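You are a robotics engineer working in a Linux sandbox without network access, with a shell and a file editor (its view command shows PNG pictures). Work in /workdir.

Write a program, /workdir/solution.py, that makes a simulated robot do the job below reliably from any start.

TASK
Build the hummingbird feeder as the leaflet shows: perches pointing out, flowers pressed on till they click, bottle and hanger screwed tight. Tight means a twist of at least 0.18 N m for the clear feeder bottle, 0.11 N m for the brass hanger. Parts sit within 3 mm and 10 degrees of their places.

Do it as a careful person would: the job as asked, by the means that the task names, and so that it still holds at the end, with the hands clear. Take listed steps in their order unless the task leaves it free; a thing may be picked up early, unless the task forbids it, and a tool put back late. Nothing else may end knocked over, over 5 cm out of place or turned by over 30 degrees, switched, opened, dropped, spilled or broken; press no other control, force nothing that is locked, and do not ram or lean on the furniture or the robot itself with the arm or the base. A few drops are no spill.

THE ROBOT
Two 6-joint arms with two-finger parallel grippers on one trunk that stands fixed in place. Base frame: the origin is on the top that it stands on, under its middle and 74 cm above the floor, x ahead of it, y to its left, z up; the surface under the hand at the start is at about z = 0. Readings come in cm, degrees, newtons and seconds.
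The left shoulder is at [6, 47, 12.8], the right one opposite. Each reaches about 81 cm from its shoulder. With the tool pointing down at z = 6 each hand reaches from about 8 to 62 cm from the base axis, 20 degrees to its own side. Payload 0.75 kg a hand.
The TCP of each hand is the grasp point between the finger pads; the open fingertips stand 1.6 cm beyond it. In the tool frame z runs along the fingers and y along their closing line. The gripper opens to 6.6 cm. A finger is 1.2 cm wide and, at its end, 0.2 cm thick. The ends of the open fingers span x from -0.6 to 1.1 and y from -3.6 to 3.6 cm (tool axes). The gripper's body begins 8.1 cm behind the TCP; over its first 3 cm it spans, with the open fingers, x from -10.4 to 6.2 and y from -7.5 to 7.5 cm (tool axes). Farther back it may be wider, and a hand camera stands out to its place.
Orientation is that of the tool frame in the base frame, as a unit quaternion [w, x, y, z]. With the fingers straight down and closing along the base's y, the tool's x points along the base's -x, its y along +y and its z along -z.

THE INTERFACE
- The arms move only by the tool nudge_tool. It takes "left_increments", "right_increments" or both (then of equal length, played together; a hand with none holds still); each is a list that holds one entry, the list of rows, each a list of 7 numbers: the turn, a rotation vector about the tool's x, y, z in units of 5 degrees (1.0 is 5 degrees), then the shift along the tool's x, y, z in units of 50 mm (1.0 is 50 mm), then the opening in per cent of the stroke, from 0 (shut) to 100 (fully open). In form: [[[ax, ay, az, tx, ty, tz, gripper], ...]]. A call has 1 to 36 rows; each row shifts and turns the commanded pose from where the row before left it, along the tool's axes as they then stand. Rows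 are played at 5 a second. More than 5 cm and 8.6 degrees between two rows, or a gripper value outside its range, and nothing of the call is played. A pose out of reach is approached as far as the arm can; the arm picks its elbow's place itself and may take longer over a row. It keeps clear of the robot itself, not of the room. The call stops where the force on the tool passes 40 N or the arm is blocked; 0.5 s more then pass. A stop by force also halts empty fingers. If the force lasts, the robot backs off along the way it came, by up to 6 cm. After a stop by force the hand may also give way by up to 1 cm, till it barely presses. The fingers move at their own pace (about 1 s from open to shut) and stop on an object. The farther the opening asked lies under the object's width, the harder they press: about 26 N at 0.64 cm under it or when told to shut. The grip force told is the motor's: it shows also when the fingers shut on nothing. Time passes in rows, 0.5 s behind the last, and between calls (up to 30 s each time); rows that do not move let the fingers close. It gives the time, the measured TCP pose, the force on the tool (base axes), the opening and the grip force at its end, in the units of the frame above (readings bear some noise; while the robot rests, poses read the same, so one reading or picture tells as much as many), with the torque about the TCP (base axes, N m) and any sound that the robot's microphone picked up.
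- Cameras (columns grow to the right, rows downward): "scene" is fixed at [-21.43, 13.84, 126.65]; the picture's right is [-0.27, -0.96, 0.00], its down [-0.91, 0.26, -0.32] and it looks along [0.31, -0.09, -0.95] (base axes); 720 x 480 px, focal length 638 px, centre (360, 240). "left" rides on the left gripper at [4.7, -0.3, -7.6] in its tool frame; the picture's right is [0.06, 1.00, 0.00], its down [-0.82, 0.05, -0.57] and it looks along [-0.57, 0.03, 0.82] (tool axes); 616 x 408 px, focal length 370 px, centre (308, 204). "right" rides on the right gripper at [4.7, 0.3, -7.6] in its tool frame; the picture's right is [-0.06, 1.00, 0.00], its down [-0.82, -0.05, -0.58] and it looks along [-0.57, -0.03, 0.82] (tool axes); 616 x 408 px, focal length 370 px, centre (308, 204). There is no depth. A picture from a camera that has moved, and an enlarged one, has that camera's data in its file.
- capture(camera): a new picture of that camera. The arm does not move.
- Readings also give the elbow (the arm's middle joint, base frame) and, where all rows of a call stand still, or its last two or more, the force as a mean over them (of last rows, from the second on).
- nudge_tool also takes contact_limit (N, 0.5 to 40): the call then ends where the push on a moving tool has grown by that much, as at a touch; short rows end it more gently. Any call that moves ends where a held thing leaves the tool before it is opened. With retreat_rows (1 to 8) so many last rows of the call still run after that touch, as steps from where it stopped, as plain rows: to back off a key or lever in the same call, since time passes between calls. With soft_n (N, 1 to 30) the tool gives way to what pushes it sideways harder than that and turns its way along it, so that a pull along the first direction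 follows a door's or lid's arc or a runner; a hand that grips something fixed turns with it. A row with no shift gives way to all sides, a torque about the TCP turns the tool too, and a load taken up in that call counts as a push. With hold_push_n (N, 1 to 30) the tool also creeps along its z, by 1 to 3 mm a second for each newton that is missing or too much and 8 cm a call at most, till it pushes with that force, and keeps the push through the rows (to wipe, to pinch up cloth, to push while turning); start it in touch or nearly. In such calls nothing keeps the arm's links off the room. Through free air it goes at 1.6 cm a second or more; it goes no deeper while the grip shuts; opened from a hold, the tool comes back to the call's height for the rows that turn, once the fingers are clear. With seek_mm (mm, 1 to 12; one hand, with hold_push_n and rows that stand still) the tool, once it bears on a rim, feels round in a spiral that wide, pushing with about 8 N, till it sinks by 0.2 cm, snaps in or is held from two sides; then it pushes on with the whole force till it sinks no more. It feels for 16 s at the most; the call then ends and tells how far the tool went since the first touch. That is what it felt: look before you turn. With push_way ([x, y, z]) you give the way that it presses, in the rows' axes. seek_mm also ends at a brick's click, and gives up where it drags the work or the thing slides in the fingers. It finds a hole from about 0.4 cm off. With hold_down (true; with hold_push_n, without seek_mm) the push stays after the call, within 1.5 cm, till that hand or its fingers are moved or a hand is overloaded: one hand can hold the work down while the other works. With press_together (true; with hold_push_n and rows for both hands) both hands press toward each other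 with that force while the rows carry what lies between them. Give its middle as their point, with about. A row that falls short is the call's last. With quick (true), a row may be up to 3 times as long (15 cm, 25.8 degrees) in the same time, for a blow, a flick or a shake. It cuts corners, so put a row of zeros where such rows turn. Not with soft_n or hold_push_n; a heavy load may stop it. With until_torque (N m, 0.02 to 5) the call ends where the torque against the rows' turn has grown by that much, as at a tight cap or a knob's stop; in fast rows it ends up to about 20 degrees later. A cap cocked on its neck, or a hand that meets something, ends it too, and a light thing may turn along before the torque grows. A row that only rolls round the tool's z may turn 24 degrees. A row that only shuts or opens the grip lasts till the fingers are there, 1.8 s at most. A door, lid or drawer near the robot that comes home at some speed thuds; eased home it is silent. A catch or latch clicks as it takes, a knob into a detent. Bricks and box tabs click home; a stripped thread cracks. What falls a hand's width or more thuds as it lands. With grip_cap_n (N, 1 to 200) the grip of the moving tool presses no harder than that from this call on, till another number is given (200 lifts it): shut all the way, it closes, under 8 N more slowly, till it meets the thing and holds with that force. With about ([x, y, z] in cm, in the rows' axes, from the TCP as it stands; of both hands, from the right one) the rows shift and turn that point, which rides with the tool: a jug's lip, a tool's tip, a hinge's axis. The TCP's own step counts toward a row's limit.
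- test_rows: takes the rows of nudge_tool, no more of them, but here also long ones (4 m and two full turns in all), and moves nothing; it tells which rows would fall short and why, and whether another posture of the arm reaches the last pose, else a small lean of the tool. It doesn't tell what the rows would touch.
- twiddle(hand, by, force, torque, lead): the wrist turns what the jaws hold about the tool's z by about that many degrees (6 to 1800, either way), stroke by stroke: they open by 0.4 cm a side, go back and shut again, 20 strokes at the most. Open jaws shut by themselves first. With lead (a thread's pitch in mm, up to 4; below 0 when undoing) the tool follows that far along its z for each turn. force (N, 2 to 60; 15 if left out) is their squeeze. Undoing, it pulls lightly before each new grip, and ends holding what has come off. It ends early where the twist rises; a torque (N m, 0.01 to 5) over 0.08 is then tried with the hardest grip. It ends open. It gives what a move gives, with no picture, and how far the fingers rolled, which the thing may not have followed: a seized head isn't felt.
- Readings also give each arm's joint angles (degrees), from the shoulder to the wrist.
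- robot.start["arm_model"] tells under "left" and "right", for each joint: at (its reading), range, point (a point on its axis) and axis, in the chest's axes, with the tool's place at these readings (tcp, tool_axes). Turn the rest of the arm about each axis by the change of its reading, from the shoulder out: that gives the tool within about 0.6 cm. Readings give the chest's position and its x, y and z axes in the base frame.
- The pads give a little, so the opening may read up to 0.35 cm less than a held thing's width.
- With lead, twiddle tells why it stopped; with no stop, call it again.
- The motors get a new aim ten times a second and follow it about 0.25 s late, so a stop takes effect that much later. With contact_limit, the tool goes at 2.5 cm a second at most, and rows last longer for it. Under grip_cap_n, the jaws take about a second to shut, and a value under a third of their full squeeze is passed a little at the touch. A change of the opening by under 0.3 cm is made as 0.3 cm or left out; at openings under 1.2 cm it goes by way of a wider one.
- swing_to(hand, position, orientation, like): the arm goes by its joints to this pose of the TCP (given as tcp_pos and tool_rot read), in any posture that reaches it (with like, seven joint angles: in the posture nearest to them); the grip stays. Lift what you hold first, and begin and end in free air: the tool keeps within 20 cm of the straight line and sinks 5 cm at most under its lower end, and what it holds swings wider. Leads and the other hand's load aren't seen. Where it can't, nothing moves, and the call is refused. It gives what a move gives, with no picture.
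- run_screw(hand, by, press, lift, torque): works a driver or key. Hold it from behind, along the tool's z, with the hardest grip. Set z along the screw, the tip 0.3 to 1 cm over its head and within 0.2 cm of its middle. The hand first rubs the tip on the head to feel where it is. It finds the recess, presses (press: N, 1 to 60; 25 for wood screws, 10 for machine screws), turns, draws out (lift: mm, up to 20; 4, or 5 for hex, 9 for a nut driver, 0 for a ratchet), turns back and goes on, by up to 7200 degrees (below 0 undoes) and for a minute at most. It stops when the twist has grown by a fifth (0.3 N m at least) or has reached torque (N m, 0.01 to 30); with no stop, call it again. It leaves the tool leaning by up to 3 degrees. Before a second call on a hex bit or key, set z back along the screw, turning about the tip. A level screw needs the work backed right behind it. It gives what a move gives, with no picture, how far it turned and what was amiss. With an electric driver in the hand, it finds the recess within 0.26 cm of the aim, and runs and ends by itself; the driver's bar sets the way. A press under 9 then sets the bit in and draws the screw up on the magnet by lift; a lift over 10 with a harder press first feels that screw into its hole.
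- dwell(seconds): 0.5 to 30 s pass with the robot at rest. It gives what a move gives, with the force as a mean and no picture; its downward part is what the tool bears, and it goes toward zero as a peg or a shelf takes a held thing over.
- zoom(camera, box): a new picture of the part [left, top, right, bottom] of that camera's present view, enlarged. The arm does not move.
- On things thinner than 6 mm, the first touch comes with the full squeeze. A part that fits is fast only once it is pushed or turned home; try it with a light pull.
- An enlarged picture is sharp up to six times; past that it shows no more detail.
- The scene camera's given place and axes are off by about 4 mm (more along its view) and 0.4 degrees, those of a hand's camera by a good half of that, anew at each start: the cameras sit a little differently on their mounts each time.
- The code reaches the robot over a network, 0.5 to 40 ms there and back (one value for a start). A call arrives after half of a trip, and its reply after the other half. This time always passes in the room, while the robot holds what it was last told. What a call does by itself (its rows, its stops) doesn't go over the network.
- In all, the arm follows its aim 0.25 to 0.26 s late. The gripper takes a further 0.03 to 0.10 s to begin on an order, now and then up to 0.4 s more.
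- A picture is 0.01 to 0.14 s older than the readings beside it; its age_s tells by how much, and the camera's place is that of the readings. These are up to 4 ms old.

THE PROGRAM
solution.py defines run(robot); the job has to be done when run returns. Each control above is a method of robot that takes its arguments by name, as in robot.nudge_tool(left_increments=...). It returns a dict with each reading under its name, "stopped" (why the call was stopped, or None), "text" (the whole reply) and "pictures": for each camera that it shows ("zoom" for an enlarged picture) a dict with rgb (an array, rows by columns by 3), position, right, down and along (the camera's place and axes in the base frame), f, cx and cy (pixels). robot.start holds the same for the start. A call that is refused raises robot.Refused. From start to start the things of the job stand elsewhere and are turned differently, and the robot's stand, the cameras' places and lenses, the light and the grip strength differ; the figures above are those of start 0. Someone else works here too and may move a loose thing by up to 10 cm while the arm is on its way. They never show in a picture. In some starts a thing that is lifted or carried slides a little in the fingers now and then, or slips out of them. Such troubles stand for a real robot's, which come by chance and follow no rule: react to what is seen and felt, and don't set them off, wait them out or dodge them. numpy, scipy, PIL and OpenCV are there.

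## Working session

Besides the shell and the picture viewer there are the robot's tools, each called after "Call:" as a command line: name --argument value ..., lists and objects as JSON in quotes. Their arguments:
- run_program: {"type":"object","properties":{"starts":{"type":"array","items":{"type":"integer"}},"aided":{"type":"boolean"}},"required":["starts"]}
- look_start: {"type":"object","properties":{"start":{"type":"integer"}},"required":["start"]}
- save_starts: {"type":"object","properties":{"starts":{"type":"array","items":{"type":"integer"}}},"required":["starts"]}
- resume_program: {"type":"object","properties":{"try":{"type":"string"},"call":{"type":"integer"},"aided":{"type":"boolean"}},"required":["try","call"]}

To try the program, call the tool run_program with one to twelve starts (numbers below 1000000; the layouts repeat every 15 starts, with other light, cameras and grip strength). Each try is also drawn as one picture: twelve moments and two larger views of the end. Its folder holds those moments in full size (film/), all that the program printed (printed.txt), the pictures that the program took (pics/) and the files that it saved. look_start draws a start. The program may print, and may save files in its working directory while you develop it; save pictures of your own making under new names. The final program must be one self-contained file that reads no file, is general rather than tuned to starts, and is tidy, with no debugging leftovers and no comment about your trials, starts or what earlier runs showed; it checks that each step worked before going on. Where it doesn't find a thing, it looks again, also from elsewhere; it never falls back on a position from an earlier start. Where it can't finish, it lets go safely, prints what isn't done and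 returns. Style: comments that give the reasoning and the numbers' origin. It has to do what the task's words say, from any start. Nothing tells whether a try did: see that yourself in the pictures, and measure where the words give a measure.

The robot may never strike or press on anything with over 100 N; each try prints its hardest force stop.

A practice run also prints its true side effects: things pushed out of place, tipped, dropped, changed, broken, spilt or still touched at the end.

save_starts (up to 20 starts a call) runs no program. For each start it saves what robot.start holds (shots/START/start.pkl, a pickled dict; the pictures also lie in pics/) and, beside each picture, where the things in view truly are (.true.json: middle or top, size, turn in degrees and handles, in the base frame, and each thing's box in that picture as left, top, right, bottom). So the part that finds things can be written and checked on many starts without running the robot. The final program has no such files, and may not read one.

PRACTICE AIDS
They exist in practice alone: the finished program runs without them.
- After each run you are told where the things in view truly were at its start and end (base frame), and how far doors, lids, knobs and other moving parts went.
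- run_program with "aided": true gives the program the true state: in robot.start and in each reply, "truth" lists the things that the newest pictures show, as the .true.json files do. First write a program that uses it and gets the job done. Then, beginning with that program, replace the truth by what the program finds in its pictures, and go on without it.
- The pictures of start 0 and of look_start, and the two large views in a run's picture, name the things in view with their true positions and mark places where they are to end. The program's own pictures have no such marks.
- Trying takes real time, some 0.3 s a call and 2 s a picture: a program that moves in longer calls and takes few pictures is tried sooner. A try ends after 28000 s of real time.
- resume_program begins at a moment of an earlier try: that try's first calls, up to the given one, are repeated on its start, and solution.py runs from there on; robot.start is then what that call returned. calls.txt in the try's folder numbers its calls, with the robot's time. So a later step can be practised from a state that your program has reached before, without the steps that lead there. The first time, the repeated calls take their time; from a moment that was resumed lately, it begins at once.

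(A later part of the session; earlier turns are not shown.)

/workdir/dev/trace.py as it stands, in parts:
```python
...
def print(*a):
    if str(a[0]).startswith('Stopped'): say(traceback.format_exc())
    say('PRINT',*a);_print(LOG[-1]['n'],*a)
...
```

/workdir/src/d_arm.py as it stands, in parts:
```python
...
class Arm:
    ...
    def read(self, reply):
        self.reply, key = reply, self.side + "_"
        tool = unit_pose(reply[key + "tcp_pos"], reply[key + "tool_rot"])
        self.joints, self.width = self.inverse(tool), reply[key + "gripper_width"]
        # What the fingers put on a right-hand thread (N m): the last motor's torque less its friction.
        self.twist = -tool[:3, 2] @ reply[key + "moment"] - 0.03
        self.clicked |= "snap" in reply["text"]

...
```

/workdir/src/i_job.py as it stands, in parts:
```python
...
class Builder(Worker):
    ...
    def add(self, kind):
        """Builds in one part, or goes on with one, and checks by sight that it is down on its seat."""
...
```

```bash
cd /workdir; cat src/i_job.py; cat dev/trace.py
```

```text
# ----------------------------------------------------------------------------
# The job, in the leaflet's order.
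# ----------------------------------------------------------------------------

# The twist to reach (N m: the task's figure and a good quarter more), the push (N) that keeps
# the feeder from turning on the table meanwhile, and the turns that surely run the thread down.
SCREWS = dict(bottle=(0.25, 20, 3), hanger=(0.14, 15, 4))


def surely_reached(twists):
    """The greatest twist that the last readings prove: a mean, less three times its scatter (0.02 N m for one)."""
    counts = np.arange(1, len(twists) + 1)
    return (np.cumsum(twists[::-1]) / counts - 3 * 0.02 / np.sqrt(counts)).max()


class Builder(Worker):
    def __init__(self, robot):
        super().__init__(robot)
        self.turned, self.snug = 0.0, 0  # of the present screw: its angle so far; strokes since it sat down

    def seat_efforts(self, arm, kind, grip, base):
        """For each free seat, the effort and the pose of its handiest turn."""
        points, posts, out = hand_points(GRIPS[kind].release), self.room.posts(base=base), []
        for seat in self.room.free_seats(kind):
            # With the camera over the base's middle, a picture shows the part and its seat together.
            outward = seat[:3, 3] * (1, 1, 0) / max(norm(seat[:2, 3]), 1)
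            above = raised(base, 2.3 * (kind == "gasket"))  # that one is let go over the neck
            out.append(min(((self.effort(arm, above @ turned @ grip, points, posts, 52.5)
                             + 1.5 * (norm(outward) - turned[:3, 0] @ outward), turned)
                            for turned in turns_of(kind, seat)), key=lambda option: option[0]))
        return out

    def choose(self, kind):
        """The easiest arm, part, grip and seat; or None, after making the base or a part handier."""
        room, points, takes, plans = self.room, hand_points(GRIPS[kind].opening), [], []
        things = [thing for thing in room.loose if thing.kind == kind]
        for arm, (rank, pitch) in product(self.arms, enumerate(GRIPS[kind].pitches)):
            grip = grip_pose(kind, pitch)
            effort, thing, frame = min(((self.effort(arm, frame @ grip, points, room.posts(thing), rise=0), thing, frame)
                                        for thing in things for frame in turns_of(kind, thing.frame)),
                                       key=lambda option: option[0])
            if effort < np.inf:
                takes.append((effort + 0.6 * rank, arm, grip))
                plans += [(takes[-1][0] + more + 2 * (arm is not self.busy), arm, thing, frame, grip, seat)
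                          for more, seat in self.seat_efforts(arm, kind, grip, room.base.frame) if more < np.inf]
        if plans:
            _, arm, thing, thing.frame, grip, seat = min(plans, key=lambda plan: plan[0])
            return arm, thing, grip, seat
        if takes and len(SEATS[kind][0]) > 1:
            _, arm, grip = min(takes, key=lambda take: take[0])
            here = flat(room.base.frame)
            gains = {turn: sum(1 / (3 + effort) for effort, _ in
                               self.seat_efforts(arm, kind, grip, here @ upright(0, 0, 0, turn * DEG))) * (1 - abs(turn) / 900)
                     for turn in range(-150, 151, 15)}
            if max(gains.values()) > 0:
                return self.shift_base(here @ upright(0, 0, 0, max(gains, key=gains.get) * DEG))
        return self.shift(things[0], self.nearest(room.base.frame[:3, 3]))

    def see_both(self, arm, seat):
        """One picture of the held part and the base. Returns how far (cm) the part is beside its seat."""
        view = arm.look()
        place = self.see_load(arm, view)
        if not self.see_base(view):
            raise Trouble("the base is no longer where it was")
        return norm(offset(self.room.base.frame @ seat, place)[:2])

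    def enter(self, arm, seat, grip):
        """Lines the held part up by sight and starts it over its peg. Returns the hand's pose at the seat."""
        def goal(place):
            return flat(self.room.base.frame, self.room.base.frame[2, 3]) @ place @ inv(arm.load.frame)

        kind = arm.load.kind
        entry = SEATS[kind][1] - seat[2, 3]
        self.travel(arm, raised(goal(seat), entry + 2.5))
        self.see_both(arm, seat)
        entry += max(-0.2 * (kind == "gasket"), sinking(kind, inv(arm.load.frame)) - 0.2)  # fingertips above the neck
        slide = offset(inv(grip), arm.load.frame)
        if norm(slide[:2]) > (0.25 if kind in SCREWS else 0.6) or norm(slide[3:5]) > (3 if kind in SCREWS else 12) * DEG:
            raise Trouble(f"the {kind} has slid in the fingers")
        # At the touch the arm gives way outward from its shoulder, so the aim is a little short of
        # the peg. The picture may be 0.1 cm off, so later tries aim that far round it.
        outward = rot((0, 0, -arm.joints[0] - yaw_of(self.room.base.frame)))
        for aside in ((-0.03, 0), (-0.11, 0), (-0.06, 0.11), (-0.06, -0.11), (-0.19, 0), (0.09, 0)):
            aimed = pose(outward @ (*aside, 0)) @ seat
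            # The parts go on with 0.13 cm of error and no more; the arm repeats to about 0.06 cm.
            for allowed in (0.07, 0.09, 0.11, 0.13):
                if not arm.approach(raised(goal(aimed), entry + 0.25), 0.06):
                    raise Trouble(f"the {kind} met something above its seat")
                if self.see_both(arm, aimed) < allowed:
                    break
            if kind == "gasket":  # a finger is in its hole; let go, it drops on
                return None
            home = arm.goal.copy()
            home[2, 3] = goal(aimed)[2, 3]
            # Half a centimetre on, a part that has missed bears about 10 N and lags behind.
            # One that lags less stands on the tip's slope, and slides on with a little more.
            for push in (0, 4):
                if not arm.lean(push, raised(home, entry - 0.55)) or arm.hand[2, 3] - arm.goal[2, 3] > 0.48:
                    break
                if arm.hand[2, 3] - arm.goal[2, 3] < 0.2:
                    return home
            arm.relax()
            self.move(arm, raised(arm.hand, 1.2), pace=1)
            self.see_both(arm, seat)
        raise Trouble(f"the {kind} will not go on")

    def press(self, arm):
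        """Presses a flower till it clicks. It takes about 12 N, and the joints' friction up to 10 N more."""
        pushes = [10, 15, 20, 25]
        while not any(either.clicked for either in self.arms):
            if not pushes:
                raise Trouble("the flower did not click")
            arm.lean(pushes.pop(0))

    def stroke(self, arm, thing):
        """Turns a screw in by steps, as far as the wrist goes. True once it is tight.

        The push lends the feeder the friction on the table that bears the twist. Under a
        light one it spins before the thread comes to harm, so those steps can be long.
        """
        wanted, push, turns = SCREWS[thing.kind]
        self.snug = self.snug or int(self.turned > turns * 2 * np.pi)
        angle, limit, push = (4 * DEG, wanted, min(push + 3 * (self.snug - 1), 26)) if self.snug else (20 * DEG, 0.03, 6)
        arm.lean(push)
        twists = [0.0]
        # The push may slide the pads down the part; after 0.7 cm they are about to lose it.
        while (len(twists) <= 20 and arm.joints[5] - angle > arm.range[0, 5] + 3 * DEG
               and arm.goal[2, 3] - arm.hand[2, 3] < 0.7):
            if not arm.roll(angle) or not self.holds(arm):
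                raise Trouble(f"the {thing.kind} can't be turned")
            thing.frame = upright(0, 0, thing.frame[2, 3], yaw_of(inv(self.room.base.frame) @ arm.hand @ arm.load.frame))
            self.turned += angle
            twists.append(arm.twist)
            if surely_reached(twists) > limit:
                self.snug += 1
                return self.snug > 1
        # A twist that stays up means that the feeder spun; one that is gone, a false alarm.
        self.snug = self.snug + 1 if self.snug and np.median(twists[-5:]) > 0.04 else 0
        return False

    def fetch(self, kind):
        """Brings a part and starts it over its peg. Returns the arm, or None if it only made ready."""
        room = self.room
        if not any(thing.kind == kind for thing in room.loose):
            count = room.count(kind)
            self.search(kind, room.base.frame[:3, 3])
            if room.count(kind) == count:
                raise Trouble(f"no {kind} is to be found")
            return None
        for thing in room.loose:
            if thing.astray:
                return self.shift(thing, self.nearest(room.base.frame[:3, 3]))
        plan = self.choose(kind)
        if plan is None:
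            return None
        arm, thing, grip, seat = plan
        self.take(arm, thing, grip)
        self.see_load(arm, arm.look())
        self.turned, self.snug = 0.0, 0
        for either in self.arms:
            either.clicked = False
        home = self.enter(arm, seat, grip)
        if kind in ("perch", "flower", "cup"):
            self.slide_home(arm, home)
        room.built.append(Thing(kind, seat))
        return arm

    def slide_home(self, arm, home):
        """Slides a part down its peg. A flower stops up to 0.3 cm short, on its catch."""
        for push in (4, 9, 14):
            if arm.lean(push, home, pace=0.5) and arm.hand[2, 3] - home[2, 3] < 0.4:
                return
        raise Trouble(f"the {arm.load.kind} sticks on its way down")

    def see_seated(self, view, thing):
        """Fits a built-in part. Returns its pose on the base, or None if it is not on its seat."""
        room, kind = self.room, thing.kind
        if not self.see_base(view):
            raise Trouble("the base is no longer where it was")
        others = [("base", room.base.frame), *((other.kind, room.base.frame @ other.frame) for other in room.built
                                               if other is not thing and other.kind != "gasket")]
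        fit = locate(view, kind, room.base.frame @ thing.frame, (0.1, 0.1, 0.3, 1, 1, 10 if LOOKS[kind].period else 0.01),
                     others, LOOKS[kind].fits)
        seen = inv(room.base.frame) @ fit.place
        # A part on its peg is seen within 0.12 cm of it. The hanger's thin, shiny ring shows poorly.
        good = fit.quality > (0.4 if kind == "hanger" else 0.5) and norm((seen - thing.frame)[:2, 3]) < 0.18
        return seen if good else None

    def take_again(self, thing):
        """Grips a part anew that is on its seat but not yet home. Returns the arm."""
        room, kind = self.room, thing.kind
        opening = GRIPS[kind].opening if kind in SCREWS else GRIPS[kind].release
        points, posts, ways = hand_points(opening), room.posts(thing), []
        for arm, seat, (rank, pitch) in product(self.arms, turns_of(kind, thing.frame), enumerate(GRIPS[kind].pitches)):
            grip = grip_pose(kind, pitch)
            tool = room.base.frame @ seat @ grip
            # A screw is taken with the wrist wound back, but short of its stop, for a long stroke.
            wound = wrap(arm.inverse(tool)[5] + 20 * DEG) * (kind in SCREWS)
            ways.append((self.effort(arm, tool, points, posts) + rank - wound + 3 * (arm is not self.busy), arm, seat, grip))
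        _, arm, seat, grip = min(ways, key=lambda way: way[0])
        thing.frame, arm.opening = seat, opening
        self.travel(arm, backed(room.base.frame @ seat @ grip, 5))
        seen = self.see_seated(arm.look(), thing)
        if seen is None:
            room.built.remove(thing)
            raise Trouble(f"the {kind} is not on its seat")
        frame = room.base.frame @ upright(*seat[:2, 3], seen[2, 3], yaw_of(seen))
        self.move(arm, raised(frame @ grip, 2.2))
        arm.approach(frame @ grip, 0.1, 3)
        self.close(arm, kind, frame, grip)
        if kind not in SCREWS:
            self.slide_home(arm, room.base.frame @ seat @ grip)
        return arm

    def tamp(self, thing):
        """Pushes a cocked gasket down, fingertips astride the neck, across the way that they stood last."""
        room, arm, thing.tries = self.room, self.busy, thing.tries + 1
        if thing.tries > 3:
            room.built.remove(thing)
            raise Trouble("the gasket will not lie flat")
        arm.opening = 2.45  # the neck is 2.2 wide, the ring's hole 2.4
        points, posts, across = hand_points(arm.opening), room.posts(thing), yaw_of(arm.hand) + 80 * DEG
        tips = [hand_pose((0, 0, DECK_Z + 0.45), yaw) @ pose((-0.33, 0, -1.62)) for yaw in np.arange(24) * 15 * DEG]
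        tip = min(tips, key=lambda tip: self.effort(arm, raised(room.base.frame @ tip, 2), points, posts)
                  + 3 * abs(wrap(yaw_of(room.base.frame @ tip) - across, np.pi)))
        self.travel(arm, raised(room.base.frame @ tip, 6))
        if not self.see_base(arm.look()):
            raise Trouble("the base is no longer where it was")
        self.move(arm, raised(room.base.frame @ tip, 3.5))
        if not arm.approach(raised(room.base.frame @ tip, 2.3), 0.08, 3):
            raise Trouble("the hand met something above the gasket")
        arm.lean(3, room.base.frame @ tip)
        arm.relax()
        self.move(arm, raised(arm.hand, 6), pace=2)
        return arm

    def add(self, kind):
        """Builds in one part, or goes on with one, and checks by sight that it is down on its seat."""
        room = self.room
        if room.built and not room.built[-1].fast:
            arm = (self.tamp if kind == "gasket" else self.take_again)(room.built[-1])
        else:
            arm = self.fetch(kind)
        if arm is None:
            return
        thing = room.built[-1]
        if kind == "flower":
            self.press(arm)
        done = kind not in SCREWS or self.stroke(arm, thing)
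        if arm.load:
            self.let_go(arm)
        seen = self.see_seated(arm.look(), thing)
        if seen is None and kind != "gasket":
            raise Trouble(f"the {kind} is not seen on its seat")
        if kind in SCREWS:
            thing.frame = upright(0, 0, thing.frame[2, 3], yaw_of(seen))
        # The task allows 0.3 cm, and a picture tells the height to 0.1 or 0.2 cm. A twist or a click says more.
        allowed = 0.3 if kind in SCREWS else np.inf if kind == "flower" else 0.2
        thing.fast = done and seen is not None and seen[2, 3] - thing.frame[2, 3] < allowed

    def recover(self, counts):
        """Gets the hand clear and empty after a trouble, and looks for what has gone missing since."""
        arm, room = self.busy, self.room
        if arm is None:
            return
        seated = bool(room.built) and not room.built[-1].fast
        arm.relax()
        if self.holds(arm, anyhow=True) and not seated:
            arm.go(raised(arm.hand, 3), pace=1.5)
            with suppress(Trouble):
                self.refind_base()
            self.lay_aside(arm)
        near = arm.hand[:3, 3]
        self.release(arm)
        arm.go(backed(arm.hand, 5), pace=2)
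        self.refind_base()
        for kind in PARTS:
            if room.count(kind) < counts[kind]:
                self.search(kind, near)

    def missing(self, kind):
        return len(SEATS[kind][0]) - sum(thing.kind == kind and thing.fast for thing in self.room.built)

    def prepare(self, kinds):
        """Makes room for the arm on whose side these parts lie."""
        places = [thing.frame[:3, 3] for thing in self.room.loose if thing.kind in kinds]
        self.make_room(self.nearest(np.mean(places or [self.room.base.frame[:3, 3]], axis=0)))

    def attempt(self, action, *arguments):
        """Runs a step. After a trouble it clears up and returns False."""
        counts = {kind: self.room.count(kind) for kind in PARTS}
        for again in range(4):
            try:
                self.tried = None
                action(*arguments)
                return not again
            except Trouble as trouble:
                print(f"Trouble: {trouble}.")
                self.mishaps += [self.tried] if self.tried else []
                action, arguments = self.recover, (counts,)
        raise Trouble("the hand can't get clear")

    def build(self):
        try:
            self.get_bearings()
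        except Trouble as trouble:
            print(f"Trouble: {trouble}.")
            self.get_bearings(aside=5)
        for kind in SEATS:
            if kind in ("perch", "gasket"):
                any(self.attempt(self.prepare, PARTS[:2] if kind == "perch" else PARTS[2:]) for _ in range(3))
            troubles = 0
            for _ in range(30):
                if self.missing(kind) and troubles < 12:
                    troubles += not self.attempt(self.add, kind)
            if self.missing(kind):
                raise Trouble(f"the {kind} could not be built in")

    def withdraw(self):
        """Sets down what the hand still holds, straight below it, and parks the arm."""
        arm = self.busy
        if arm is None:
            return
        if self.holds(arm, anyhow=True):
            arm.go(raised(arm.hand, -(arm.hand @ arm.load.frame)[2, 3]), pace=0.4, contact_limit=20)
        if arm.load:
            self.let_go(arm)
        self.park(arm)


def run(robot):
    builder = Builder(robot)
    for stage in (builder.build, builder.withdraw):
        try:
            stage()
        except Exception as trouble:  # whatever it was, the hand must not stay in the work
            print(f"Stopped: {trouble!r}")
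    left = [f"{builder.missing(kind)} x {kind}" for kind in SEATS if builder.missing(kind)]
    print(f"Not built in: {', '.join(left)}." if left else "The feeder is built.")

# ---- dev tracing (not part of the final program)
import pickle,time,traceback
np.set_printoptions(precision=2, suppress=True, linewidth=200)
LOG=[];TXT=[]
def say(*a): TXT.append('%d %s'%(LOG[-1]['n'],' '.join(str(x) for x in a)))
class Spy:
    def __init__(s,r): s.r=r;s.start=r.start;s.Refused=r.Refused;s.n=0;LOG.append(dict(n=0,call='start',kw={},r=r.start))
    def __getattr__(s,name):
        def f(**kw):
            s.n+=1;out=getattr(s.r,name)(**kw)
            LOG.append(dict(n=s.n,call=name,kw=kw,r=out))
            if name!='capture' and (out['stopped'] or 'heard' in out['text'] or 'out of reach' in out['text'] or 'short' in out['text']): say('   !!',out['stopped'],ext(out)[:300])
            return out
        return f
def ext(r): return ' | '.join(l for l in r['text'].split('\n') if not l.startswith(('left_','right_','chest','time','left joints','right joints')))
def o6(a,b): return offset(a,b)*[10,10,10,57.3,57.3,57.3]
DEPTH=[0]
_locate=locate
def locate(view,kind,frame,spread,others=(),*a,**k):
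    f=_locate(view,kind,frame,spread,others,*a,**k)
    sh=k.get('shape',a[2] if len(a)>2 else None)
    if kind=='base' and sh and len(sh)>len(MODEL['base']): kind='feeder%d'%(len(sh)>len(MODEL['base'])+60)
    if not DEPTH[0]:
        say('      fit',kind,'q%.2f'%f.quality,o6(frame,f.place).round(1))
        LOG[view.n].setdefault('fits',[]).append((kind,f.frame,[(n,inv(view.camera)@p) for n,p in others],inv(view.camera)@frame,spread,f.quality))
    return f
_find=find
def find(views,kind):
    DEPTH[0]+=1
    try: out=_find(views,kind)
    finally: DEPTH[0]-=1
    say('   find',kind,' '.join('(%.1f %.1f%s)'%(*f[:2,3],' up' if f[2,3] else '') for f in out));return out
_fa=find_anyhow
def find_anyhow(views,kind,point,others):
    DEPTH[0]+=1;t=time.process_time()
    try: out=_fa(views,kind,point,others)
    finally: DEPTH[0]-=1
    LOG[views[-1].n]['anyhow']=(kind,point,others,out,[v.n for v in views])
    say('   anyhow',kind,len(views),point,'->',None if out is None else '%s tilt %.0f'%(out[:3,3],tilt_of(out)/DEG),'%.0fs'%(time.process_time()-t))
    if out is not None: [locate(v,kind,out,(.05,.05,.05,1,1,1),others,reaches=(3,2.5)) for v in views]
    say('    truth',[(t['name'][-6:],t['centre'],t['tilt']) for t in LOG[-1]['r'].get('truth',[]) if norm(np.array(t['centre'][:2])-point[:2])<7 and kind in t['name']])
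    return out
_bl=blobs
def blobs(*a):
    out=_bl(*a);say('   blobs',*[b.round(1) for b in out[:5]]);return out
_cal=calibrate
def calibrate(S,b):
    out=_cal(S,b);say('calib',out[1].round(1),out[0][:2,3],[(a.slip/DEG).round(1) for a in {s[0].side:s[0] for s in S}.values()]);return out
def wrapm(cls,name,pre=None,post=None):
    f=getattr(cls,name)
    def g(self,*a,**k):
        if pre: pre(self,*a,**k)
        out=f(self,*a,**k)
        if post: post(self,out,*a,**k)
        return out
    setattr(cls,name,g)
def st(A):
    r=A.reply;k=A.side+'_';return 'p%s e%s F%s w%.2f'%(A.hand[:3,3].round(1),((A.hand[:3,3]-A.goal[:3,3])*10).round(1),np.array(r.get(k+'mean force',r[k+'ft_force'])),A.width)
def _look(A,v):
    v.n=len(LOG)-1;LOG[-1].update(state=dict(slip=A.slip.copy(),mount=A.mount.copy(),gain=A.gain.copy(),width=A.width))
wrapm(Arm,'look',post=_look)
wrapm(Arm,'approach',pre=lambda A,*a,**k:setattr(A,'n0',len(LOG)),post=lambda A,o,*a,**k:say('    approach x%d'%(len(LOG)-A.n0),st(A)))
wrapm(Arm,'lean',post=lambda A,o,p,*a,**k:say('    lean',p,st(A)))
wrapm(Arm,'grip',post=lambda A,o,p,*a,**k:say('    grip',p,'w',A.width,A.reply[A.side+'_grasp_force']))
wrapm(Arm,'roll',post=lambda A,o,p,*a,**k:say('    roll %.0f tw %.3f M %.2f'%(p/DEG,A.twist,A.reply[A.side+'_moment'][2]),st(A)))
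wrapm(Worker,'travel',post=lambda s,o,A,g:say('   travel',A.side,st(A),'yaw %.0f'%(A.split(g)[5]/DEG)))
wrapm(Worker,'take',pre=lambda s,A,t,g:say(' TAKE',t.kind,A.side,t.frame[:2,3],'pitch %.0f lean %.0f'%(np.arctan2(g[2,0],-g[2,2])/DEG,np.arcsin((t.frame@g)[2,0])/DEG)))
wrapm(Worker,'shift',pre=lambda s,t,*a:say('SHIFT',t.kind))
wrapm(Worker,'shift_base',pre=lambda s,g:say('SHIFT BASE',o6(flat(s.room.base.frame),g),g[:2,3]))
wrapm(Worker,'search',pre=lambda s,*a:say('SEARCH',*a))
wrapm(Worker,'see_load',post=lambda s,o,A,v:say('     load vs taken',o6(A.taken,A.load.frame).round(1)))
wrapm(Builder,'see_both',post=lambda s,o,*a:say('     miss %.2f'%o))
def snap(s):
    R=s.room;t=lambda x:x and (x.kind,x.frame.copy())
    LOG[-1]['room']=dict(base=t(R.base),rest=t(R.rest),leaflet=R.leaflet,loose=[t(x) for x in R.loose],built=[t(x) for x in R.built],arms=[dict(slip=A.slip.copy(),mount=A.mount.copy(),joints=A.joints.copy(),gain=A.gain.copy()) for A in s.arms],busy=s.busy and s.busy.side)
wrapm(Builder,'add',pre=lambda s,k:(say('ADD',k,'cpu %.0f'%time.process_time()),snap(s)))
wrapm(Builder,'recover',pre=lambda s,*a:say('RECOVER'))
_print=print
def print(*a):
    if str(a[0]).startswith('Stopped'): say(traceback.format_exc())
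    say('PRINT',*a);_print(LOG[-1]['n'],*a)
_run=run
def run(robot):
    try: _run(Spy(robot))
    except Exception: say(traceback.format_exc());_print(traceback.format_exc()[-500:])
    finally:
        say('END cpu %.0f'%time.process_time());open('trace.txt','w').write('\n'.join(TXT)+'\n')
        for e in LOG[1:]:
            for p in e['r'].get('pictures',{}).values(): p['rgb']=cv2.imencode('.png',p['rgb'])[1]
        pickle.dump(LOG,open('log.pkl','wb'))
```

```bash
cd /workdir; cp -r src dev/src_044pre; cat dev/ed.py; awk 'length>120 {print FILENAME":"FNR": "length}' src/*.py; python3 - <<'E'
import ast,re,glob
src=''.join(open(f).read() for f in sorted(glob.glob('src/[a-z]_*.py')))
t=ast.parse(src)
from collections import Counter
c=Counter(re.findall(r'[A-Za-z_]\w*',src))
names=set()
for n in ast.walk(t):
    if isinstance(n,(ast.FunctionDef,ast.ClassDef)): names.add(n.name)
    if isinstance(n,ast.Name) and isinstance(n.ctx,ast.Store): names.add(n.id)
    if isinstance(n,ast.Attribute) and isinstance(n.ctx,ast.Store): names.add(n.attr)
    if isinstance(n,ast.alias): names.add(n.asname or n.name)
print([n for n in names if c[n]<2])
# unused locals/args
for f in ast.walk(t):
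    if isinstance(f,ast.FunctionDef):
        st={n.id for n in ast.walk(f) if isinstance(n,ast.Name) and isinstance(n.ctx,ast.Store)}|{a.arg for a in f.args.args}
        ld={n.id for n in ast.walk(f) if isinstance(n,ast.Name) and isinstance(n.ctx,ast.Load)}
        if st-ld-{'_','self'}: print(f.name,st-ld-{'_','self'})
E
```

```text
def sub(path, old, new):
    path='/workdir/src/'+path
    s=open(path).read()
    assert s.count(old)==1,(path,old[:80],s.count(old))
    open(path,'w').write(s.replace(old,new))
def between(path,a,b,new):
    path='/workdir/src/'+path
    s=open(path).read()
    i=s.index(a);j=s.index(b,i) if b else len(s)
    open(path,'w').write(s[:i]+new+s[j:])
src/b_vision.py:31: 123
src/b_vision.py:215: 126
src/f_room.py:27: 124
src/f_room.py:124: 130
src/g_find.py:50: 124
src/g_find.py:85: 128
src/g_find.py:147: 122
src/g_find.py:171: 128
src/h_hands.py:35: 128
src/h_hands.py:39: 128
src/h_hands.py:117: 124
src/h_hands.py:135: 123
src/h_hands.py:226: 125
src/h_hands.py:248: 121
src/h_hands.py:279: 124
src/h_hands.py:280: 123
src/h_hands.py:412: 122
src/i_job.py:41: 121
src/i_job.py:55: 127
src/i_job.py:80: 121
src/i_job.py:125: 121
src/i_job.py:133: 121
src/i_job.py:184: 122
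src/i_job.py:201: 125
['EY']
```

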